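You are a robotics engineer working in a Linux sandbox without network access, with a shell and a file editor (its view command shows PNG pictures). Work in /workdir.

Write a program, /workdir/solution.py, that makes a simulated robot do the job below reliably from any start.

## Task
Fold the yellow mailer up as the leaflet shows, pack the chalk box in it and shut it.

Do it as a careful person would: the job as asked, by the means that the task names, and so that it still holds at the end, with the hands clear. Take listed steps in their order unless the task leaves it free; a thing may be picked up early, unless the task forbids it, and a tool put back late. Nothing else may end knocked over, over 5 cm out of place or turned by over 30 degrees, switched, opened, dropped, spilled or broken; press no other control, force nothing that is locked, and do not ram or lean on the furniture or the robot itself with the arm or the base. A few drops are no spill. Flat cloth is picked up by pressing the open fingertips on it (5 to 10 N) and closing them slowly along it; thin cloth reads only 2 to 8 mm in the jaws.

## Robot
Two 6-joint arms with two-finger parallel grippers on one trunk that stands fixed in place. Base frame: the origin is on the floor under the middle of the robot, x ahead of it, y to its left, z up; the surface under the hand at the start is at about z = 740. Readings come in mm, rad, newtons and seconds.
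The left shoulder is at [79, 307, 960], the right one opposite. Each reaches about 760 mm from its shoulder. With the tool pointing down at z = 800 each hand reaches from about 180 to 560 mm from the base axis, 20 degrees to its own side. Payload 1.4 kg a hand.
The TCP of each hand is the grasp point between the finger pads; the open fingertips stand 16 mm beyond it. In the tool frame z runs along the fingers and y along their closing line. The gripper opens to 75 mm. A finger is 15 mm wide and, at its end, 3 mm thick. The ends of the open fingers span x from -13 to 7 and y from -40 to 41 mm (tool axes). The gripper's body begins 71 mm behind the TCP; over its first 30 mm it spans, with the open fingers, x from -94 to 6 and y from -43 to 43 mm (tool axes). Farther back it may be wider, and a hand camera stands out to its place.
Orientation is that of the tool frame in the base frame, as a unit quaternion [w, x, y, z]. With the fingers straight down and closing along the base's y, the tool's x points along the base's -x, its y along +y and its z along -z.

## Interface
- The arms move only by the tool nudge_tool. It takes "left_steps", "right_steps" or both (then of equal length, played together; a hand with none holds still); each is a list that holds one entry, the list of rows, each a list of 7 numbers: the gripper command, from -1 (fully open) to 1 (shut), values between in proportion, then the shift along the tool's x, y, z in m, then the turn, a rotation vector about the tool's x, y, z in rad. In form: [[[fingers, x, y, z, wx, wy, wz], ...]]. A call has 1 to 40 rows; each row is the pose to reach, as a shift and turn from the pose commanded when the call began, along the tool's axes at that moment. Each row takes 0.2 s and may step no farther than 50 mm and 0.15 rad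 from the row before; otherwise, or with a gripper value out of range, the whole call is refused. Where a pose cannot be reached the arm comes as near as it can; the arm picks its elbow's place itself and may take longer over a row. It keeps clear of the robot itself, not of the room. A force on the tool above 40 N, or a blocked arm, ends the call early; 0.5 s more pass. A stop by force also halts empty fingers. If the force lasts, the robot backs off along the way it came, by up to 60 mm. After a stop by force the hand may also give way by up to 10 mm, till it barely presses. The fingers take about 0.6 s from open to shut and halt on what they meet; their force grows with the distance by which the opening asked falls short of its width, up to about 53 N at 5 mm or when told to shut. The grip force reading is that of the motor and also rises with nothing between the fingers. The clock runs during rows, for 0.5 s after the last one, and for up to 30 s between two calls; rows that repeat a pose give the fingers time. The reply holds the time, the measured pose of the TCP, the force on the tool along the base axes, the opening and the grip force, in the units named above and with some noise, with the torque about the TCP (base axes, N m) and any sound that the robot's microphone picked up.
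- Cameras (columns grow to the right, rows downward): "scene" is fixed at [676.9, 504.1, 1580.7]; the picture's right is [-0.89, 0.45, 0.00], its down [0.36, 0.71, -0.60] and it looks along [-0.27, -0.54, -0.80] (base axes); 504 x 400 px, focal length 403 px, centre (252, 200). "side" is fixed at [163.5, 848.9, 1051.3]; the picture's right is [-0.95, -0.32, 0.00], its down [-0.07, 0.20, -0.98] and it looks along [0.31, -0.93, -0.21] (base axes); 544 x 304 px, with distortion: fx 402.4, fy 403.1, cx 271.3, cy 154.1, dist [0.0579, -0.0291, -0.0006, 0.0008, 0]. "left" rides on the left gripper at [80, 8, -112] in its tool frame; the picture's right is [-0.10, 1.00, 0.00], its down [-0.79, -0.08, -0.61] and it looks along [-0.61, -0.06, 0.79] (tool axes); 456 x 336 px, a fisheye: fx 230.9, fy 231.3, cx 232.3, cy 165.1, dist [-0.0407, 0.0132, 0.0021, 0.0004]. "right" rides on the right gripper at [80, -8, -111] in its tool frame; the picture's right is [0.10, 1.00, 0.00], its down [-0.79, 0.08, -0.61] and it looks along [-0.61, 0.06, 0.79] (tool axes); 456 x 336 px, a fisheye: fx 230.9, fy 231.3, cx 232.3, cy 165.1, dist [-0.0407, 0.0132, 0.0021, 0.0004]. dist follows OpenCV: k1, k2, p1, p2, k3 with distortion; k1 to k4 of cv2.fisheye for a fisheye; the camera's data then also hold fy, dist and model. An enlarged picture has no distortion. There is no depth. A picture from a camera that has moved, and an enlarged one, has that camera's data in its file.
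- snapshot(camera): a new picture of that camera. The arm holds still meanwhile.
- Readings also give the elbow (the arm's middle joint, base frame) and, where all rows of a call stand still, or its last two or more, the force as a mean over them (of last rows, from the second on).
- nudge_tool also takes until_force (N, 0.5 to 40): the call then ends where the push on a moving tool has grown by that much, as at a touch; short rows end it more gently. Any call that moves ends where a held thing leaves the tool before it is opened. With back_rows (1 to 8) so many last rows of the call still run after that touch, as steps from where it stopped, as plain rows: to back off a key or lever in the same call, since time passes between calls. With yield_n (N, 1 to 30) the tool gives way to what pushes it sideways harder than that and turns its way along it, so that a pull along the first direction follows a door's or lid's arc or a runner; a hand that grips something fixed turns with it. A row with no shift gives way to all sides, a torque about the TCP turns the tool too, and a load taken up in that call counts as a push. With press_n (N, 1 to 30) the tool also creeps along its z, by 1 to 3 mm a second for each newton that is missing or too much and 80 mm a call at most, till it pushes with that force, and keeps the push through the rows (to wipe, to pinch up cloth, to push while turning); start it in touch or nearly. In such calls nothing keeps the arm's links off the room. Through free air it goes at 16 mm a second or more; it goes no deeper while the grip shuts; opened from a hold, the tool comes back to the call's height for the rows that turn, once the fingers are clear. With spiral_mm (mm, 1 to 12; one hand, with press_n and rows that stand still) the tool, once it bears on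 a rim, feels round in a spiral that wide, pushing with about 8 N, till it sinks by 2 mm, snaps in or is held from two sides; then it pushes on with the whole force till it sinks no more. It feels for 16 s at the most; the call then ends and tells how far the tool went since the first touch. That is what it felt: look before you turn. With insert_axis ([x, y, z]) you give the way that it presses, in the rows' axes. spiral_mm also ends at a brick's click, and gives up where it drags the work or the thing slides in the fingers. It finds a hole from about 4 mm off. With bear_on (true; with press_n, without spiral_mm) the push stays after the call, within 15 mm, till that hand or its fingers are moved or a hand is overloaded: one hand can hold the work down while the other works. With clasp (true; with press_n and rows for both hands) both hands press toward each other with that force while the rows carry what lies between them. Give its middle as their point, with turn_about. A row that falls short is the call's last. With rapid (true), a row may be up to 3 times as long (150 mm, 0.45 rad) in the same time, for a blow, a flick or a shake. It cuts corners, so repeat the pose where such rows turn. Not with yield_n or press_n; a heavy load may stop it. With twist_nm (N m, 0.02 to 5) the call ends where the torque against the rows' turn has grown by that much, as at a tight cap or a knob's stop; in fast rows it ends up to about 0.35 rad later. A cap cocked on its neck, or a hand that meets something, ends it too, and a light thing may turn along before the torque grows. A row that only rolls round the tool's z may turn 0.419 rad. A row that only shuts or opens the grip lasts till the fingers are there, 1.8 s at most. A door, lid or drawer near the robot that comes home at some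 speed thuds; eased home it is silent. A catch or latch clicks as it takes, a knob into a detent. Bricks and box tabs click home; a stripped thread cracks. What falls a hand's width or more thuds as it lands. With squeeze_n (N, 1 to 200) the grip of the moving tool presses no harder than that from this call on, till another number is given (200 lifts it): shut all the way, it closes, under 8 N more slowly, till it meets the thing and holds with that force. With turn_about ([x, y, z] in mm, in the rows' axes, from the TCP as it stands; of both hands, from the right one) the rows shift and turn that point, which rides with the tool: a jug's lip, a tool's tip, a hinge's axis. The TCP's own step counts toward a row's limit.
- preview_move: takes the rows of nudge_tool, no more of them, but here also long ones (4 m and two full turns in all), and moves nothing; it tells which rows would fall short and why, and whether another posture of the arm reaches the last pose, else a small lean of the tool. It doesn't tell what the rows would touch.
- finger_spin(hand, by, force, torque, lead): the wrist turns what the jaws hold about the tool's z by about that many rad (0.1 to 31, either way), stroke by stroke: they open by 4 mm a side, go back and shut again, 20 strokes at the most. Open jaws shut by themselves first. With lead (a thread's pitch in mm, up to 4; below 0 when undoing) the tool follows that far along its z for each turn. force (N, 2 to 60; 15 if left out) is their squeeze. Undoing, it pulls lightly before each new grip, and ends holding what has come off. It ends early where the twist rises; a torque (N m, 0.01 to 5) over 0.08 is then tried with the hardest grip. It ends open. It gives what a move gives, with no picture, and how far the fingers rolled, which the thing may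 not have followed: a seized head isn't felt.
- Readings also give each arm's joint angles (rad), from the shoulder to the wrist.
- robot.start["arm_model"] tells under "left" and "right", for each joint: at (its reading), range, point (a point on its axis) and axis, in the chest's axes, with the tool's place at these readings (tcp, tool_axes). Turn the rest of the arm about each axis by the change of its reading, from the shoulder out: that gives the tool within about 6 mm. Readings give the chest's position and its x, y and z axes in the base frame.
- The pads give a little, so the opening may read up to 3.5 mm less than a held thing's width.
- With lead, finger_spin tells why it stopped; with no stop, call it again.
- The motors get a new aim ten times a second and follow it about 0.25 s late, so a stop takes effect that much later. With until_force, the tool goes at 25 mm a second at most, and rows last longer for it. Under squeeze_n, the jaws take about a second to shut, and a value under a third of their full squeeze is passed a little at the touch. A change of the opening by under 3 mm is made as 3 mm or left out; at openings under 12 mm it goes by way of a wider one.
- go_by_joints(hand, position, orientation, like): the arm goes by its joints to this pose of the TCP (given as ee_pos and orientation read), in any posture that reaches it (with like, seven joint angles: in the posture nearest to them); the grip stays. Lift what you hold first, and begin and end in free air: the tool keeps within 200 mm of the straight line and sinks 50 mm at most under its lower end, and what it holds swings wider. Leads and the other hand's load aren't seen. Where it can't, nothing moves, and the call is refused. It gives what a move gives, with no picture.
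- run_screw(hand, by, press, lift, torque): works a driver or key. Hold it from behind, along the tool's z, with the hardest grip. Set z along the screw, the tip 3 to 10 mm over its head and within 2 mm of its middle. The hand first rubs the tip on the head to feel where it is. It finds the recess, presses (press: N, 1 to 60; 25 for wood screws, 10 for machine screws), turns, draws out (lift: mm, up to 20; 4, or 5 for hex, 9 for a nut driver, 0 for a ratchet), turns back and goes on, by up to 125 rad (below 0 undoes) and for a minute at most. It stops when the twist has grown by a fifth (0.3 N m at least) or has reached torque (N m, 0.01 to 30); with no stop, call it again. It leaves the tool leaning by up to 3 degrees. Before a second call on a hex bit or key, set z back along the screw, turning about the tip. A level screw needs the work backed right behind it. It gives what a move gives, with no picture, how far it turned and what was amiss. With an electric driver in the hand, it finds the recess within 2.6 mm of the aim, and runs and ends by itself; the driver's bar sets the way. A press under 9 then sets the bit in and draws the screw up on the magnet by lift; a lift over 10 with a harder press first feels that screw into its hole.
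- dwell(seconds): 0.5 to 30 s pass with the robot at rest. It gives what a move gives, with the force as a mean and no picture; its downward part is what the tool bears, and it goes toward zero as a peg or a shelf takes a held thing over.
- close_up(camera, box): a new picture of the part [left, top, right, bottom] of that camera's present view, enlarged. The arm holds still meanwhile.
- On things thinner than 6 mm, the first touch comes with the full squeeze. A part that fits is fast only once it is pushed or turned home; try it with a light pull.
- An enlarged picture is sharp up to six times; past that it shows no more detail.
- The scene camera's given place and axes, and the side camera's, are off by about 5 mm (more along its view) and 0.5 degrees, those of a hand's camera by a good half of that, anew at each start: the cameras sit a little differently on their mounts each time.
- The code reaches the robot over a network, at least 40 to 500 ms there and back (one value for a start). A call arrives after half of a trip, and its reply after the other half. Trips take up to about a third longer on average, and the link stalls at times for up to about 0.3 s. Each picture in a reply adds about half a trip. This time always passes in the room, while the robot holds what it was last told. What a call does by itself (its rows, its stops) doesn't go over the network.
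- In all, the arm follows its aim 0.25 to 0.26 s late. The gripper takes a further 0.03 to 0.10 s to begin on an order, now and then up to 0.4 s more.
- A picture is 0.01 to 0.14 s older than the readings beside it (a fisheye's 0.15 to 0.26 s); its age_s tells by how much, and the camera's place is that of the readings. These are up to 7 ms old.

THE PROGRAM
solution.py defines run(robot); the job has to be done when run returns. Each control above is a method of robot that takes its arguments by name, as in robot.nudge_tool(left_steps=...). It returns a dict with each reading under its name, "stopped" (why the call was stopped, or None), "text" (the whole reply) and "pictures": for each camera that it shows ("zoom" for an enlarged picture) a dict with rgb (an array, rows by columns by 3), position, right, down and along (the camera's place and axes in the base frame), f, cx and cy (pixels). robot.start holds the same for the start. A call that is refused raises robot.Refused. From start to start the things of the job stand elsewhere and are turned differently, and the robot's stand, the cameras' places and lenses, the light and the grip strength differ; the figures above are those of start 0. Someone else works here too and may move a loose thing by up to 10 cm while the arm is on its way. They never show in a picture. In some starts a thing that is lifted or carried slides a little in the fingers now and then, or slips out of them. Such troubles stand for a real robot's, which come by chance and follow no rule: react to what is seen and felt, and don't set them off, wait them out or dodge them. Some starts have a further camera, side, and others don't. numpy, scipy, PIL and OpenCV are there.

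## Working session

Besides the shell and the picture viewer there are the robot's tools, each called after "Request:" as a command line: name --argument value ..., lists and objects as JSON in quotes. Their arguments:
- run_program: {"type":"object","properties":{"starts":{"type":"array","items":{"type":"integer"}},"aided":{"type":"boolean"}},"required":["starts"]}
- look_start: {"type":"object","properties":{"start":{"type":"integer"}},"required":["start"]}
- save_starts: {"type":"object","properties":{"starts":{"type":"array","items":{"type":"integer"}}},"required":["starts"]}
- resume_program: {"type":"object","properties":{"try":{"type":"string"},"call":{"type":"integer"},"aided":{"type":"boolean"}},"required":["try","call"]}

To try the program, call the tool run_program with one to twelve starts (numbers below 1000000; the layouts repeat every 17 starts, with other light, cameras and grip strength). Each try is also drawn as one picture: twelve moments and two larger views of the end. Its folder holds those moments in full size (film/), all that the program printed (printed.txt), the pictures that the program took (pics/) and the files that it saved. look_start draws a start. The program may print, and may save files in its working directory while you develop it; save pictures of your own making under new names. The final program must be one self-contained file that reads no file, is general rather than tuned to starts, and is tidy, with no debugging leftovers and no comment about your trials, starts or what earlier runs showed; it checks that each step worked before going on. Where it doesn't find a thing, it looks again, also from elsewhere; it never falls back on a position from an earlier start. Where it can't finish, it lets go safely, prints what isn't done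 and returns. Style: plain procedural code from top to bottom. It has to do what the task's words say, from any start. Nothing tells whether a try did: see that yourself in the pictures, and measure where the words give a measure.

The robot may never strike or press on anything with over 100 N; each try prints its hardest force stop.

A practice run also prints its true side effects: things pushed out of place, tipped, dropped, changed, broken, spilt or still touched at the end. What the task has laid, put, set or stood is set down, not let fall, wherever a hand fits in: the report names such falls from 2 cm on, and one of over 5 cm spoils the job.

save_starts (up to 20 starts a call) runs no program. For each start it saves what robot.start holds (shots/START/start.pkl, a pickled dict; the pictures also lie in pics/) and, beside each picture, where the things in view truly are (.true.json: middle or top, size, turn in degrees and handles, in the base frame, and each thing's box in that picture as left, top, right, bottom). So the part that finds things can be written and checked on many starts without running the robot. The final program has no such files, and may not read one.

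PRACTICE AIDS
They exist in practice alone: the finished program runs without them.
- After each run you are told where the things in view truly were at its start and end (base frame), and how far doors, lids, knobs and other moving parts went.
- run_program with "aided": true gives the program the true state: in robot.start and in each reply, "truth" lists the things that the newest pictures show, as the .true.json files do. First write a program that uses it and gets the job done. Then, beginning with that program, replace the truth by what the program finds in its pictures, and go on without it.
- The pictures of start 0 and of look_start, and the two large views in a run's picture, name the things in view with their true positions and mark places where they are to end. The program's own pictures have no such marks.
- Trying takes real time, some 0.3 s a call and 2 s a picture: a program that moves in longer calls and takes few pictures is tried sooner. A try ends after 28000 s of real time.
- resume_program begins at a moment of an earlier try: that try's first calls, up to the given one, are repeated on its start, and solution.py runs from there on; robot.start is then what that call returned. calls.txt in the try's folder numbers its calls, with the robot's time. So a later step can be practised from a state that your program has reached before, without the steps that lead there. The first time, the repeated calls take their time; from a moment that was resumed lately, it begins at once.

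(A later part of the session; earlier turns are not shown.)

Request:
run_program --starts '[0,1,5,15,16,3]' --aided true

```text
start 0: the program ran to its end; ended at 1007 s after 459 calls; force stops 0; side effects: present left inner is still touched; picture: runs/060_start0/film.png
truly, at the start (base frame, mm): yellow mailer middle [360.0, -37.0, 741.0], turned -73.0 degrees; chalk box middle [449.0, -312.0, 752.0], turned -96.0 degrees; yellow mailer inside top [363.0, -36.0, 742.0], turned -73.0 degrees; yellow mailer right front ear middle [318.0, -173.0, 741.0], turned to -0.0 degrees (shut 90.0, open 0.0); bed knob middle [284.0, 565.0, 753.0], turned 90.0 degrees; yellow mailer right inner wall middle [413.0, -207.0, 741.0], turned to 0.0 degrees (shut 90.0, open 0.0); yellow mailer right wall top middle [404.0, -180.0, 741.0], turned to 0.0 degrees (shut 90.0, open 0.0); yellow mailer right outer wall middle [396.0, -153.0, 741.0], turned to 0.0 degrees (shut 90.0, open 0.0); bed knob middle [324.0, 615.0, 753.0], turned 90.0 degrees; yellow mailer front wall middle [282.0, -61.0, 741.0], turned to 0.0 degrees (shut 90.0, open 0.0); tennis ball middle [537.0, 387.0, 773.0], turned 82.0 degrees; yellow mailer right back ear middle [471.0, -125.0, 741.0], turned to 0.0 degrees (shut 90.0, open 0.0); crown board middle [474.0, 575.0, 744.0], turned -89.0 degrees; shelf divider middle [314.0, 690.0, 767.0], turned -85.0 degrees; yellow mailer back wall middle [438.0, -12.0, 741.0], turned to -0.0 degrees (shut 90.0, open 0.0); yellow mailer left inner wall middle [307.0, 133.0, 741.0], turned to 0.0 degrees (shut 90.0, open 0.0)
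truly, at the end (base frame, mm): yellow mailer middle [340.0, -38.0, 764.0], turned -4.0 degrees; chalk box middle [545.0, -183.0, 752.0], turned -90.0 degrees; yellow mailer inside top [340.0, -34.0, 763.0], turned -4.0 degrees; yellow mailer tuck flap middle [356.0, 180.0, 794.0], turned to 56.2 degrees (shut 90.0, open 0.0); yellow mailer left lid wing middle [245.0, 128.0, 763.0], turned to 0.3 degrees (shut 90.0, open 0.0); yellow mailer front wall middle [336.0, -83.0, 812.0], turned to 79.5 degrees (shut 90.0, open 0.0); yellow mailer lid middle [351.0, 118.0, 762.0], turned to -1.3 degrees (shut 90.0, open 0.0); yellow mailer left front ear middle [219.0, -79.0, 812.0], turned to -11.5 degrees (shut 90.0, open 0.0); tennis ball middle [537.0, 387.0, 773.0], turned 82.0 degrees; yellow mailer right front ear middle [453.0, -95.0, 811.0], turned to -8.8 degrees (shut 90.0, open 0.0); yellow mailer right lid wing middle [458.0, 112.0, 763.0], turned to 0.2 degrees (shut 90.0, open 0.0); yellow mailer left back ear middle [227.0, 46.0, 747.0], turned to 0.3 degrees (shut 90.0, open 0.0); yellow mailer back wall middle [345.0, 39.0, 747.0], turned to 36.2 degrees (shut 90.0, open 0.0); yellow mailer left outer wall middle [218.0, -29.0, 764.0], turned to -0.4 degrees (shut 90.0, open 0.0); crown board middle [474.0, 575.0, 744.0], turned -89.0 degrees; yellow mailer left wall top middle [190.0, -27.0, 764.0], turned to -1.7 degrees (shut 90.0, open 0.0)
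truly, parts that move: yellow mailer right front ear turns from 90 (shut) to 0 (open) degrees: -0 at the start, -27.7 to 0.3 on the way, -8.8 at the end; yellow mailer right inner wall turns from 90 (shut) to 0 (open) degrees: 0 at the start, 0 to 52.7 on the way, 22.2 at the end; yellow mailer right wall top turns from 90 (shut) to 0 (open) degrees: 0 at the start, -1.4 to 12.3 on the way, 0.1 at the end; yellow mailer right outer wall turns from 90 (shut) to 0 (open) degrees: 0 at the start, -0.3 to 1 on the way, 0.7 at the end; yellow mailer front wall turns from 90 (shut) to 0 (open) degrees: 0 at the start, -0.1 to 148.7 on the way, 79.5 at the end; yellow mailer right back ear turns from 90 (shut) to 0 (open) degrees: 0 at the start, 0 to 0.3 on the way, 0.2 at the end; yellow mailer back wall turns from 90 (shut) to 0 (open) degrees: -0 at the start, -0.2 to 115.8 on the way, 36.2 at the end; yellow mailer left inner wall turns from 90 (shut) to 0 (open) degrees: 0 at the start, -0.5 to 49.9 on the way, 15 at the end
The job is not done: the back wall is not upright

start 1: the program ran to its end; ended at 1379 s after 573 calls; force stops 2, the hardest at 40 N; side effects: none; picture: runs/060_start1/film.png
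truly, at the start (base frame, mm): yellow mailer middle [265.0, 226.0, 741.0], turned -117.0 degrees; chalk box middle [259.0, -53.0, 752.0], turned 126.0 degrees; yellow mailer inside top [269.0, 224.0, 742.0], turned -117.0 degrees; yellow mailer left wall top middle [334.0, 359.0, 741.0], turned to 0.0 degrees (shut 90.0, open 0.0); yellow mailer left outer wall middle [321.0, 334.0, 741.0], turned to 0.0 degrees (shut 90.0, open 0.0); yellow mailer right back ear middle [283.0, 84.0, 741.0], turned to 0.0 degrees (shut 90.0, open 0.0); yellow mailer left inner wall middle [346.0, 384.0, 741.0], turned to 0.0 degrees (shut 90.0, open 0.0); yellow mailer right wall top middle [196.0, 92.0, 741.0], turned to 0.0 degrees (shut 90.0, open 0.0); yellow mailer right inner wall middle [184.0, 67.0, 741.0], turned to 0.0 degrees (shut 90.0, open 0.0); yellow mailer left back ear middle [390.0, 294.0, 741.0], turned to 0.0 degrees (shut 90.0, open 0.0); yellow mailer right outer wall middle [209.0, 117.0, 741.0], turned to 0.0 degrees (shut 90.0, open 0.0); yellow mailer left front ear middle [247.0, 367.0, 741.0], turned to -0.0 degrees (shut 90.0, open 0.0); yellow mailer right lid wing middle [363.0, 55.0, 741.0], turned to 0.0 degrees (shut 90.0, open 0.0); yellow mailer back wall middle [338.0, 188.0, 741.0], turned to -0.0 degrees (shut 90.0, open 0.0); yellow mailer left lid wing middle [461.0, 245.0, 741.0], turned to 0.0 degrees (shut 90.0, open 0.0); yellow mailer right front ear middle [140.0, 158.0, 741.0], turned to -0.0 degrees (shut 90.0, open 0.0)
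truly, at the end (base frame, mm): yellow mailer middle [448.0, -66.0, 797.0], turned -84.0 degrees; chalk box middle [532.0, -219.0, 752.0], turned 127.0 degrees; yellow mailer inside top [449.0, -66.0, 793.0], turned -84.0 degrees; yellow mailer right inner wall middle [477.0, -240.0, 798.0], turned to 22.7 degrees (shut 90.0, open 0.0); yellow mailer right wall top middle [464.0, -215.0, 797.0], turned to 0.2 degrees (shut 90.0, open 0.0); yellow mailer right outer wall middle [461.0, -187.0, 797.0], turned to 0.6 degrees (shut 90.0, open 0.0); yellow mailer right front ear middle [480.0, -156.0, 830.0], turned to 91.7 degrees (shut 90.0, open 0.0); yellow mailer left inner wall middle [441.0, 110.0, 798.0], turned to 21.7 degrees (shut 90.0, open 0.0); yellow mailer left wall top middle [433.0, 84.0, 797.0], turned to 1.3 degrees (shut 90.0, open 0.0); yellow mailer right back ear middle [485.0, -156.0, 765.0], turned to 89.7 degrees (shut 90.0, open 0.0); tennis ball middle [499.0, 516.0, 773.0], turned 91.0 degrees; yellow mailer left outer wall middle [435.0, 55.0, 797.0], turned to 1.4 degrees (shut 90.0, open 0.0); yellow mailer front wall middle [470.0, -64.0, 855.0], turned to 88.7 degrees (shut 90.0, open 0.0); yellow mailer left front ear middle [461.0, 28.0, 830.0], turned to 92.4 degrees (shut 90.0, open 0.0); yellow mailer left back ear middle [465.0, 31.0, 765.0], turned to 87.7 degrees (shut 90.0, open 0.0); yellow mailer right lid wing middle [571.0, -160.0, 741.0], turned to 0.9 degrees (shut 90.0, open 0.0)
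truly, parts that move: yellow mailer left wall top turns from 90 (shut) to 0 (open) degrees: 0 at the start, -0.2 to 12.1 on the way, 1.3 at the end; yellow mailer left outer wall turns from 90 (shut) to 0 (open) degrees: 0 at the start, -0.2 to 2.1 on the way, 1.4 at the end; yellow mailer right back ear turns from 90 (shut) to 0 (open) degrees: 0 at the start, -7 to 151.4 on the way, 89.7 at the end; yellow mailer left inner wall turns from 90 (shut) to 0 (open) degrees: 0 at the start, -1.1 to 42.8 on the way, 21.7 at the end; yellow mailer right wall top turns from 90 (shut) to 0 (open) degrees: 0 at the start, -0.6 to 10.7 on the way, 0.2 at the end; yellow mailer right inner wall turns from 90 (shut) to 0 (open) degrees: 0 at the start, -0.9 to 49.1 on the way, 22.7 at the end; yellow mailer left back ear turns from 90 (shut) to 0 (open) degrees: 0 at the start, -7 to 148.1 on the way, 87.7 at the end; yellow mailer right outer wall turns from 90 (shut) to 0 (open) degrees: 0 at the start, -0.2 to 0.6 on the way, 0.6 at the end
The job is not done: the front wall is not in the fingers

start 5: the program ran to its end; ended at 446 s after 182 calls; force stops 0; side effects: none; picture: runs/060_start5/film.png
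truly, at the start (base frame, mm): yellow mailer middle [456.0, 195.0, 741.0], turned -60.0 degrees; chalk box middle [515.0, -186.0, 752.0], turned 64.0 degrees; yellow mailer inside top [459.0, 197.0, 742.0], turned -60.0 degrees; yellow mailer left front ear middle [327.0, 257.0, 741.0], turned to -0.0 degrees (shut 90.0, open 0.0); yellow mailer left outer wall middle [395.0, 300.0, 741.0], turned to -0.0 degrees (shut 90.0, open 0.0); yellow mailer left wall top middle [381.0, 325.0, 741.0], turned to 0.0 degrees (shut 90.0, open 0.0); yellow mailer front wall middle [385.0, 154.0, 741.0], turned to 0.0 degrees (shut 90.0, open 0.0); yellow mailer left inner wall middle [367.0, 349.0, 741.0], turned to 0.0 degrees (shut 90.0, open 0.0); yellow mailer left back ear middle [466.0, 337.0, 741.0], turned to 0.0 degrees (shut 90.0, open 0.0); yellow mailer back wall middle [527.0, 236.0, 741.0], turned to -0.0 degrees (shut 90.0, open 0.0); yellow mailer right front ear middle [445.0, 53.0, 741.0], turned to -0.0 degrees (shut 90.0, open 0.0); yellow mailer right outer wall middle [517.0, 89.0, 741.0], turned to 0.0 degrees (shut 90.0, open 0.0); yellow mailer left lid wing middle [545.0, 370.0, 741.0], turned to 0.0 degrees (shut 90.0, open 0.0); yellow mailer right wall top middle [531.0, 65.0, 741.0], turned to 0.0 degrees (shut 90.0, open 0.0); yellow mailer lid middle [597.0, 276.0, 741.0], turned to -0.0 degrees (shut 90.0, open 0.0); yellow mailer right back ear middle [584.0, 133.0, 741.0], turned to 0.0 degrees (shut 90.0, open 0.0)
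truly, at the end (base frame, mm): yellow mailer middle [425.0, 53.0, 741.0], turned -87.0 degrees; chalk box middle [553.0, -187.0, 752.0], turned 91.0 degrees; yellow mailer inside top [429.0, 54.0, 742.0], turned -87.0 degrees; yellow mailer left inner wall middle [415.0, 230.0, 750.0], turned to 20.4 degrees (shut 90.0, open 0.0); yellow mailer left front ear middle [338.0, 166.0, 741.0], turned to 0.1 degrees (shut 90.0, open 0.0); yellow mailer left wall top middle [416.0, 203.0, 741.0], turned to -0.1 degrees (shut 90.0, open 0.0); yellow mailer left outer wall middle [418.0, 175.0, 741.0], turned to -0.0 degrees (shut 90.0, open 0.0); yellow mailer right inner wall middle [435.0, -124.0, 748.0], turned to 14.8 degrees (shut 90.0, open 0.0); yellow mailer left back ear middle [499.0, 175.0, 741.0], turned to 0.1 degrees (shut 90.0, open 0.0); yellow mailer right front ear middle [351.0, -69.0, 741.0], turned to 0.2 degrees (shut 90.0, open 0.0); yellow mailer right wall top middle [433.0, -97.0, 741.0], turned to 0.2 degrees (shut 90.0, open 0.0); yellow mailer front wall middle [343.0, 49.0, 741.0], turned to 0.1 degrees (shut 90.0, open 0.0); bed knob middle [384.0, 615.0, 753.0], turned 90.0 degrees; yellow mailer right outer wall middle [432.0, -69.0, 741.0], turned to -0.0 degrees (shut 90.0, open 0.0); yellow mailer left lid wing middle [584.0, 169.0, 741.0], turned to 0.1 degrees (shut 90.0, open 0.0); yellow mailer back wall middle [507.0, 58.0, 741.0], turned to -0.0 degrees (shut 90.0, open 0.0)
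truly, parts that move: yellow mailer left front ear turns from 90 (shut) to 0 (open) degrees: -0 at the start, -0 to 0.1 on the way, 0.1 at the end; yellow mailer left outer wall turns from 90 (shut) to 0 (open) degrees: -0 at the start, -1.3 to 0.1 on the way, -0 at the end; yellow mailer left wall top turns from 90 (shut) to 0 (open) degrees: 0 at the start, -3.4 to 12.1 on the way, -0.1 at the end; yellow mailer front wall turns from 90 (shut) to 0 (open) degrees: 0 at the start, 0 to 0.1 on the way, 0.1 at the end; yellow mailer left inner wall turns from 90 (shut) to 0 (open) degrees: 0 at the start, -0.4 to 50.7 on the way, 20.4 at the end; yellow mailer left back ear turns from 90 (shut) to 0 (open) degrees: 0 at the start, 0 to 0.1 on the way, 0.1 at the end; yellow mailer back wall turns from 90 (shut) to 0 (open) degrees: -0 at the start, -0.1 to -0 on the way, -0 at the end; yellow mailer right front ear turns from 90 (shut) to 0 (open) degrees: -0 at the start, -0 to 0.2 on the way, 0.2 at the end
The job is not done: the right hand cannot reach its place

start 15: the program ran to its end; ended at 220 s after 97 calls; force stops 0; side effects: none; picture: runs/060_start15/film.png
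truly, at the start (base frame, mm): yellow mailer middle [295.0, 62.0, 741.0], turned -64.0 degrees; chalk box middle [242.0, -260.0, 752.0], turned 35.0 degrees; yellow mailer inside top [299.0, 64.0, 742.0], turned -64.0 degrees; yellow mailer back wall middle [369.0, 99.0, 741.0], turned to -0.0 degrees (shut 90.0, open 0.0); yellow mailer left back ear middle [315.0, 203.0, 741.0], turned to 0.0 degrees (shut 90.0, open 0.0); yellow mailer left outer wall middle [241.0, 171.0, 741.0], turned to -0.0 degrees (shut 90.0, open 0.0); yellow mailer front wall middle [222.0, 26.0, 741.0], turned to 0.0 degrees (shut 90.0, open 0.0); yellow mailer left wall top middle [228.0, 197.0, 741.0], turned to 0.0 degrees (shut 90.0, open 0.0); yellow mailer lid middle [441.0, 135.0, 741.0], turned to -0.0 degrees (shut 90.0, open 0.0); yellow mailer left front ear middle [171.0, 132.0, 741.0], turned to -0.0 degrees (shut 90.0, open 0.0); yellow mailer left lid wing middle [395.0, 231.0, 741.0], turned to 0.0 degrees (shut 90.0, open 0.0); yellow mailer right back ear middle [420.0, -8.0, 741.0], turned to 0.0 degrees (shut 90.0, open 0.0); yellow mailer left inner wall middle [216.0, 222.0, 741.0], turned to 0.0 degrees (shut 90.0, open 0.0); yellow mailer right outer wall middle [349.0, -47.0, 741.0], turned to 0.0 degrees (shut 90.0, open 0.0); yellow mailer right wall top middle [362.0, -73.0, 741.0], turned to 0.0 degrees (shut 90.0, open 0.0); yellow mailer right lid wing middle [490.0, 40.0, 741.0], turned to 0.0 degrees (shut 90.0, open 0.0)
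truly, at the end (base frame, mm): yellow mailer middle [295.0, 62.0, 741.0], turned -64.0 degrees; chalk box middle [242.0, -260.0, 752.0], turned 35.0 degrees; yellow mailer inside top [299.0, 64.0, 742.0], turned -64.0 degrees; yellow mailer left inner wall middle [216.0, 222.0, 741.0], turned to 0.0 degrees (shut 90.0, open 0.0); yellow mailer left back ear middle [315.0, 203.0, 741.0], turned to 0.0 degrees (shut 90.0, open 0.0); yellow mailer left wall top middle [228.0, 197.0, 741.0], turned to 0.0 degrees (shut 90.0, open 0.0); yellow mailer left lid wing middle [395.0, 231.0, 741.0], turned to 0.0 degrees (shut 90.0, open 0.0); yellow mailer left outer wall middle [241.0, 171.0, 741.0], turned to -0.0 degrees (shut 90.0, open 0.0); yellow mailer left front ear middle [171.0, 132.0, 741.0], turned to -0.0 degrees (shut 90.0, open 0.0); yellow mailer back wall middle [369.0, 99.0, 741.0], turned to -0.0 degrees (shut 90.0, open 0.0); yellow mailer right inner wall middle [374.0, -97.0, 741.0], turned to 0.0 degrees (shut 90.0, open 0.0); yellow mailer lid middle [441.0, 135.0, 741.0], turned to -0.0 degrees (shut 90.0, open 0.0); yellow mailer right front ear middle [275.0, -79.0, 741.0], turned to -0.0 degrees (shut 90.0, open 0.0); tennis ball middle [558.0, 439.0, 773.0], turned 123.0 degrees; yellow mailer right wall top middle [362.0, -73.0, 741.0], turned to 0.0 degrees (shut 90.0, open 0.0); yellow mailer tuck flap middle [511.0, 169.0, 741.0], turned to -0.0 degrees (shut 90.0, open 0.0)
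truly, parts that move: yellow mailer back wall turns from 90 (shut) to 0 (open) degrees: -0 at the start, -0 to -0 on the way, -0 at the end; yellow mailer left back ear turns from 90 (shut) to 0 (open) degrees: 0 at the start, 0 to 0 on the way, 0 at the end; yellow mailer left outer wall turns from 90 (shut) to 0 (open) degrees: -0 at the start, -0 to -0 on the way, -0 at the end; yellow mailer front wall turns from 90 (shut) to 0 (open) degrees: 0 at the start, 0 to 0 on the way, 0 at the end; yellow mailer left wall top turns from 90 (shut) to 0 (open) degrees: 0 at the start, 0 to 0 on the way, 0 at the end; yellow mailer lid turns from 90 (shut) to 0 (open) degrees: -0 at the start, -0 to -0 on the way, -0 at the end; yellow mailer left front ear turns from 90 (shut) to 0 (open) degrees: -0 at the start, -0 to -0 on the way, -0 at the end; yellow mailer left lid wing turns from 90 (shut) to 0 (open) degrees: 0 at the start, 0 to 0 on the way, 0 at the end
The job is not done: the chalk box is not found

start 16: the program ran to its end; ended at 1057 s after 430 calls; force stops 0; side effects: none; picture: runs/060_start16/film.png
truly, at the start (base frame, mm): yellow mailer middle [341.0, 119.0, 741.0], turned -111.0 degrees; chalk box middle [399.0, -85.0, 753.0], turned -126.0 degrees; yellow mailer inside top [345.0, 118.0, 742.0], turned -111.0 degrees; yellow mailer left front ear middle [309.0, 258.0, 741.0], turned to -0.0 degrees (shut 90.0, open 0.0); yellow mailer left outer wall middle [385.0, 233.0, 741.0], turned to 0.0 degrees (shut 90.0, open 0.0); yellow mailer left wall top middle [396.0, 259.0, 741.0], turned to 0.0 degrees (shut 90.0, open 0.0); yellow mailer front wall middle [265.0, 149.0, 741.0], turned to 0.0 degrees (shut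 90.0, open 0.0); yellow mailer left inner wall middle [406.0, 285.0, 741.0], turned to 0.0 degrees (shut 90.0, open 0.0); yellow mailer left back ear middle [459.0, 200.0, 741.0], turned to 0.0 degrees (shut 90.0, open 0.0); yellow mailer back wall middle [417.0, 89.0, 741.0], turned to -0.0 degrees (shut 90.0, open 0.0); yellow mailer right front ear middle [223.0, 39.0, 741.0], turned to -0.0 degrees (shut 90.0, open 0.0); yellow mailer left lid wing middle [533.0, 158.0, 741.0], turned to 0.0 degrees (shut 90.0, open 0.0); yellow mailer right outer wall middle [296.0, 6.0, 741.0], turned to 0.0 degrees (shut 90.0, open 0.0); yellow mailer lid middle [493.0, 60.0, 741.0], turned to 0.0 degrees (shut 90.0, open 0.0); yellow mailer right wall top middle [286.0, -21.0, 741.0], turned to -0.0 degrees (shut 90.0, open 0.0); yellow mailer right back ear middle [373.0, -20.0, 741.0], turned to 0.0 degrees (shut 90.0, open 0.0)
truly, at the end (base frame, mm): yellow mailer middle [350.0, 11.0, 741.0], turned 2.0 degrees; chalk box middle [539.0, -188.0, 752.0], turned -90.0 degrees; yellow mailer inside top [349.0, 15.0, 742.0], turned 2.0 degrees; yellow mailer tuck flap middle [347.0, 79.0, 924.0], turned to 20.5 degrees (shut 90.0, open 0.0); yellow mailer lid middle [347.0, 79.0, 847.0], turned to 0.4 degrees (shut 90.0, open 0.0); yellow mailer left lid wing middle [240.0, 75.0, 849.0], turned to 0.2 degrees (shut 90.0, open 0.0); yellow mailer right lid wing middle [454.0, 83.0, 849.0], turned to 0.2 degrees (shut 90.0, open 0.0); tennis ball middle [500.0, 493.0, 773.0], turned 82.0 degrees; yellow mailer back wall middle [347.0, 70.0, 767.0], turned to 83.5 degrees (shut 90.0, open 0.0); yellow mailer left back ear middle [230.0, 66.0, 765.0], turned to -1.1 degrees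 (shut 90.0, open 0.0); yellow mailer left front ear middle [235.0, -55.0, 765.0], turned to -13.5 degrees (shut 90.0, open 0.0); yellow mailer front wall middle [352.0, -45.0, 767.0], turned to 89.2 degrees (shut 90.0, open 0.0); yellow mailer right back ear middle [465.0, 75.0, 765.0], turned to -1.1 degrees (shut 90.0, open 0.0); yellow mailer right front ear middle [469.0, -46.0, 765.0], turned to -13.3 degrees (shut 90.0, open 0.0); yellow mailer left outer wall middle [228.0, 7.0, 741.0], turned to 0.0 degrees (shut 90.0, open 0.0); yellow mailer left wall top middle [199.0, 6.0, 741.0], turned to -0.4 degrees (shut 90.0, open 0.0)
truly, parts that move: yellow mailer left front ear turns from 90 (shut) to 0 (open) degrees: -0 at the start, -29.9 to 0.3 on the way, -13.5 at the end; yellow mailer left outer wall turns from 90 (shut) to 0 (open) degrees: 0 at the start, -0.2 to 0.3 on the way, 0 at the end; yellow mailer left wall top turns from 90 (shut) to 0 (open) degrees: 0 at the start, -0.5 to 11.7 on the way, -0.4 at the end; yellow mailer front wall turns from 90 (shut) to 0 (open) degrees: 0 at the start, 0 to 150.1 on the way, 89.2 at the end; yellow mailer left inner wall turns from 90 (shut) to 0 (open) degrees: 0 at the start, -0.4 to 48.1 on the way, 21.7 at the end; yellow mailer left back ear turns from 90 (shut) to 0 (open) degrees: 0 at the start, -6.7 to 0.3 on the way, -1.1 at the end; yellow mailer back wall turns from 90 (shut) to 0 (open) degrees: -0 at the start, -0.2 to 142.8 on the way, 83.5 at the end; yellow mailer right front ear turns from 90 (shut) to 0 (open) degrees: -0 at the start, -29.9 to 0.2 on the way, -13.3 at the end
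The job is not done: the back wall is not upright

start 3: the program ran to its end; ended at 974 s after 426 calls; force stops 0; side effects: none; picture: runs/060_start3/film.png
truly, at the start (base frame, mm): yellow mailer middle [247.0, 77.0, 741.0], turned -91.0 degrees; chalk box middle [404.0, -200.0, 752.0], turned 35.0 degrees; yellow mailer inside top [251.0, 77.0, 742.0], turned -91.0 degrees; yellow mailer left back ear middle [331.0, 192.0, 741.0], turned to 0.0 degrees (shut 90.0, open 0.0); yellow mailer back wall middle [329.0, 75.0, 741.0], turned to -0.0 degrees (shut 90.0, open 0.0); yellow mailer left outer wall middle [251.0, 199.0, 741.0], turned to 0.0 degrees (shut 90.0, open 0.0); yellow mailer left wall top middle [251.0, 227.0, 741.0], turned to 0.0 degrees (shut 90.0, open 0.0); yellow mailer left lid wing middle [415.0, 179.0, 741.0], turned to 0.0 degrees (shut 90.0, open 0.0); yellow mailer lid middle [410.0, 73.0, 741.0], turned to -0.0 degrees (shut 90.0, open 0.0); yellow mailer left inner wall middle [252.0, 255.0, 741.0], turned to 0.0 degrees (shut 90.0, open 0.0); yellow mailer left front ear middle [170.0, 197.0, 741.0], turned to -0.0 degrees (shut 90.0, open 0.0); yellow mailer front wall middle [166.0, 79.0, 741.0], turned to 0.0 degrees (shut 90.0, open 0.0); yellow mailer right back ear middle [325.0, -43.0, 741.0], turned to 0.0 degrees (shut 90.0, open 0.0); yellow mailer tuck flap middle [488.0, 71.0, 741.0], turned to -0.0 degrees (shut 90.0, open 0.0); yellow mailer right outer wall middle [244.0, -45.0, 741.0], turned to 0.0 degrees (shut 90.0, open 0.0); yellow mailer right lid wing middle [410.0, -34.0, 741.0], turned to 0.0 degrees (shut 90.0, open 0.0)
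truly, at the end (base frame, mm): yellow mailer middle [362.0, 36.0, 781.0], turned -2.0 degrees; chalk box middle [549.0, -188.0, 752.0], turned 90.0 degrees; yellow mailer inside top [362.0, 39.0, 779.0], turned -2.0 degrees; yellow mailer tuck flap middle [370.0, 258.0, 749.0], turned to 19.8 degrees (shut 90.0, open 0.0); yellow mailer left lid wing middle [260.0, 188.0, 741.0], turned to 0.5 degrees (shut 90.0, open 0.0); tennis ball middle [486.0, 395.0, 773.0], turned 95.0 degrees; yellow mailer lid middle [367.0, 182.0, 741.0], turned to -0.1 degrees (shut 90.0, open 0.0); yellow mailer right lid wing middle [474.0, 180.0, 741.0], turned to 0.2 degrees (shut 90.0, open 0.0); yellow mailer left back ear middle [246.0, 104.0, 741.0], turned to 0.3 degrees (shut 90.0, open 0.0); yellow mailer back wall middle [364.0, 101.0, 741.0], turned to 45.5 degrees (shut 90.0, open 0.0); yellow mailer left front ear middle [244.0, 14.0, 842.0], turned to -12.1 degrees (shut 90.0, open 0.0); yellow mailer front wall middle [361.0, 14.0, 839.0], turned to 88.4 degrees (shut 90.0, open 0.0); yellow mailer left outer wall middle [240.0, 40.0, 781.0], turned to 0.5 degrees (shut 90.0, open 0.0); yellow mailer left inner wall middle [186.0, 49.0, 788.0], turned to 22.0 degrees (shut 90.0, open 0.0); yellow mailer left wall top middle [212.0, 41.0, 781.0], turned to -0.3 degrees (shut 90.0, open 0.0); bed knob middle [234.0, 615.0, 753.0], turned 90.0 degrees
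truly, parts that move: yellow mailer left back ear turns from 90 (shut) to 0 (open) degrees: 0 at the start, -0.1 to 0.4 on the way, 0.3 at the end; yellow mailer back wall turns from 90 (shut) to 0 (open) degrees: -0 at the start, -0.2 to 117.4 on the way, 45.5 at the end; yellow mailer left outer wall turns from 90 (shut) to 0 (open) degrees: 0 at the start, -0.2 to 0.7 on the way, 0.5 at the end; yellow mailer left wall top turns from 90 (shut) to 0 (open) degrees: 0 at the start, -0.7 to 12.8 on the way, -0.3 at the end; yellow mailer left lid wing turns from 90 (shut) to 0 (open) degrees: 0 at the start, 0 to 0.5 on the way, 0.5 at the end; yellow mailer lid turns from 90 (shut) to 0 (open) degrees: -0 at the start, -1.9 to 10.5 on the way, -0.1 at the end; yellow mailer left inner wall turns from 90 (shut) to 0 (open) degrees: 0 at the start, -0.1 to 48.3 on the way, 22 at the end; yellow mailer left front ear turns from 90 (shut) to 0 (open) degrees: -0 at the start, -27.8 to 0.3 on the way, -12.1 at the end
The job is not done: the back wall is not upright
```

```bash
cd /workdir && cut -c1-150 runs/060_start16/log.txt | grep -v -E "nip (shut|roll)" | head -90
```

```text
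== get_bearings call 0 t 0 real 0
0 blank score 1.77
57 survey 14 misfits [2 2 2 4 1 1 2 3 3 2 3 3 2 1]
83 scene True [5.3 -10.8 -4.2]
83 gauge [8.1 2.4] 0.2
== set_chalk_aside call 25 t 83 real 180
94 over chalk [-0.2 1.4] | R[128 -170 63] F[-1 -1 0] op74.5
   chalk now [538.0, -189.0, 771.0] -90.0 0
   chalk now [539.0, -188.0, 759.0] -90.0 0
   chalk now [539.0, -188.0, 752.0] -90.0 0
== prepare_blank call 36 t 109 real 217
   mailer now [311.9  47.9] 1
128 look2 q0.96 M[319 51] 1 err[-0.6 0.7] -0.2 
177 survey 14 misfits [4 3 3 4 2 2 2 3 2 3 4 3 2 2]
177 gauge [7.8 2.7] 0.2
== raise_side_edge left call 66 t 177 real 401
   mailer now [312.4  37. ] 1
STOP stopped in row 5 (left hand): the held thing left the tool; the commanded pose is now the measured one
252 look4 q0.97 M[320 40] 1 err[0.1 0.4] 0.1 | li=22
== raise_side_edge right call 87 t 252 real 502
STOP stopped in row 6 (right hand): the held thing left the tool; the commanded pose is now the measured one
300 look5 q0.96 M[320 45] 1 err[-0.1 -0.3] 0.0 | ri=22
== raise_front_edge call 110 t 300 real 574
   mailer now [337.8  40.8] 40
323 look6 q0.97 M[345 44] 40 err[-0.3 0.7] 0.0 
   mailer now [361.   31.8] 82
344 look7 q0.94 M[368 35] 82 err[-0.2 0.9] 0.1 
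362 look8 q0.95 M[367 41] 87 err[0.2 0.4] 0.1 
   mailer now [362.4  47.8] 87
408 look9 q0.94 M[370 51] 87 err[0.2 0.4] -0.1 
== raise_flap_edge call 156 t 408 real 756
   mailer now [362.   42.3] 87
452 look10 q0.93 M[369 42] 87 err[0.6 0.4] 0.1 flap:25/20 | flap=20
== fold_front_wall call 174 t 452 real 822
470 hold | L[9 41 2] F[0 -1 23]
473 look11 q0.95 M[370 42] 87 err[1. 0.] 0.1 
517 front held | L[9 41 3] F[0 0 24] | R[-23 -36 19] F[-3 1 9] | front=150 lfe=-28 rfe=-28
535 look12 q0.89 M[368 41] 87 err[0.1 1.3] 0.1 flap:24/20 | front=89 lfe=-14 rfe=-14
== raise_back_wall call 213 t 535 real 968
555 hold | R[-7 -18 3] F[1 0 24]
558 look13 q0.88 M[369 40] 87 err[-0.9 0.6] -0.0 
575 lifted | L[38 24 179] F[0 -1 0] | R[-6 -17 3] F[-1 1 25] | back=85 flap=25 lid=10
580 rest | L[187 25 61] F[0 1 2] | R[-7 -17 3] F[0 0 25] | back=42 flap=22 lid=1
595 back 122 | L[38 27 31] F[3 1 1] | R[-6 -17 3] F[0 1 24] | back=117 lid=-2
611 look14 q0.88 M[367 43] 87 err[1.7 1.8] 0.4 back:58/55 lid:-7/-1 flap:30/20 | back=55 flap=20
== fold_back_wall call 253 t 611 real 1108
630 hold | R[-64 2 3] F[-2 1 18]
633 look15 q0.82 M[370 40] 87 err[-1. -1.2] 0.0 lw:4/0 flap:25/20
   mailer now [359.8  29.8] 86
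676 back held | L[42 16 4] F[7 1 0] | R[-65 1 3] F[-5 -1 17] | back=101 lid=0
   mailer now [354.  -10.4] 96
695 look16 q0.86 M[361 -6] 97 err[1.8 0.6] -0.0 lbe:14/0 rbe:10/0 rw:4/0 | back=54
695 SETBACK the back wall is not upright | L[132 44 251] F[0 0 0] | R[-35 64 249] F[1 -1 0]
709 look17 q0.86 M[361 -6] 97 err[1.3 1.2] 0.1 lt:4/0 lbe:4/0 lw:4/0 rt:-4/0 rbe:9/0 rw:4/0 flap:24/20
   mailer now [355.2  32.8] 90
748 look18 q0.85 M[362 40] 91 err[0.5 1.2] 0.2 rw:4/0 flap:24/20
763 hold | R[-63 2 3] F[-2 1 18]
766 look19 q0.75 M[363 39] 91 err[-0.3 -0.4] 0.2 
   mailer now [354.8  27.8] 90
810 back held | L[24 9 16] F[2 1 5] | R[-62 3 3] F[-2 1 18] | back=141 lbe=-4 rbe=-4
827 look20 q0.90 M[360 32] 91 err[0.8 0.8] 0.2 | back=82 lbe=-1 rbe=-1
827 SETBACK the back wall is not upright | L[89 63 251] F[0 0 -1] | R[-79 67 251] F[1 -1 0]
838 look21 q0.90 M[360 32] 91 err[0.8 0.8] 0.2 lt:17/0 li:28/22 ro:3/0 ri:18/22 flap:24/20
867 hold | R[-64 1 3] F[0 3 19]
870 look22 q0.87 M[361 31] 91 err[0.2 -0.6] 0.1 
908 back held | L[22 9 17] F[1 -1 6] | R[-63 1 3] F[-2 0 18] | back=142 lbe=-6 rbe=-6
926 look23 q0.90 M[358 23] 91 err[1. 0.5] 0.1 | back=84 lbe=-1 rbe=-1
926 SETBACK the back wall is not upright | L[89 62 250] F[0 0 0] | R[-77 68 250] F[0 1 -1]
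935 look24 q0.90 M[359 22] 91 err[0.7 0.3] 0.1 lt:18/0 li:30/22 ro:3/0 ri:17/22 flap:25/20
966 hold | R[-62 1 4] F[0 1 18]
969 look25 q0.87 M[360 22] 91 err[0.3 -0.7] 0.1 
1007 back held | L[21 9 18] F[1 1 5] | R[-62 2 3] F[-2 0 17] | back=143 lbe=-6 rbe=-6
1025 look26 q0.91 M[357 15] 92 err[1.1 0.7] 0.0 | back=84 lbe=-1 rbe=-1
1025 SETBACK the back wall is not upright | L[90 62 250] F[-1 -1 -1] | R[-78 68 249] F[0 0 0]
1035 look27 q0.89 M[357 15] 92 err[0.9 0.9] -0.1 lt:23/0 li:28/22 ro:5/0 rt:-9/0 flap:25/20
END t 1057 real 1862
```

```bash
cd /workdir && wc -l p/*.py && ls runs | tail -12
```

```text
  128 p/01_geom.py
  358 p/02_arm.py
  101 p/03_model.py
  178 p/04_vision.py
  109 p/05_calib.py
   90 p/06_look.py
   65 p/07_chalk.py
  155 p/08_blank.py
  249 p/09_walls.py
  166 p/10_lid.py
   84 p/99_run.py
  111 p/dev.py
    1 p/t1.py
 1795 total
059_start1
059_start10
059_start14
059_start16
059_start3
059_start5
060_start0
060_start1
060_start15
060_start16
060_start3
060_start5
```

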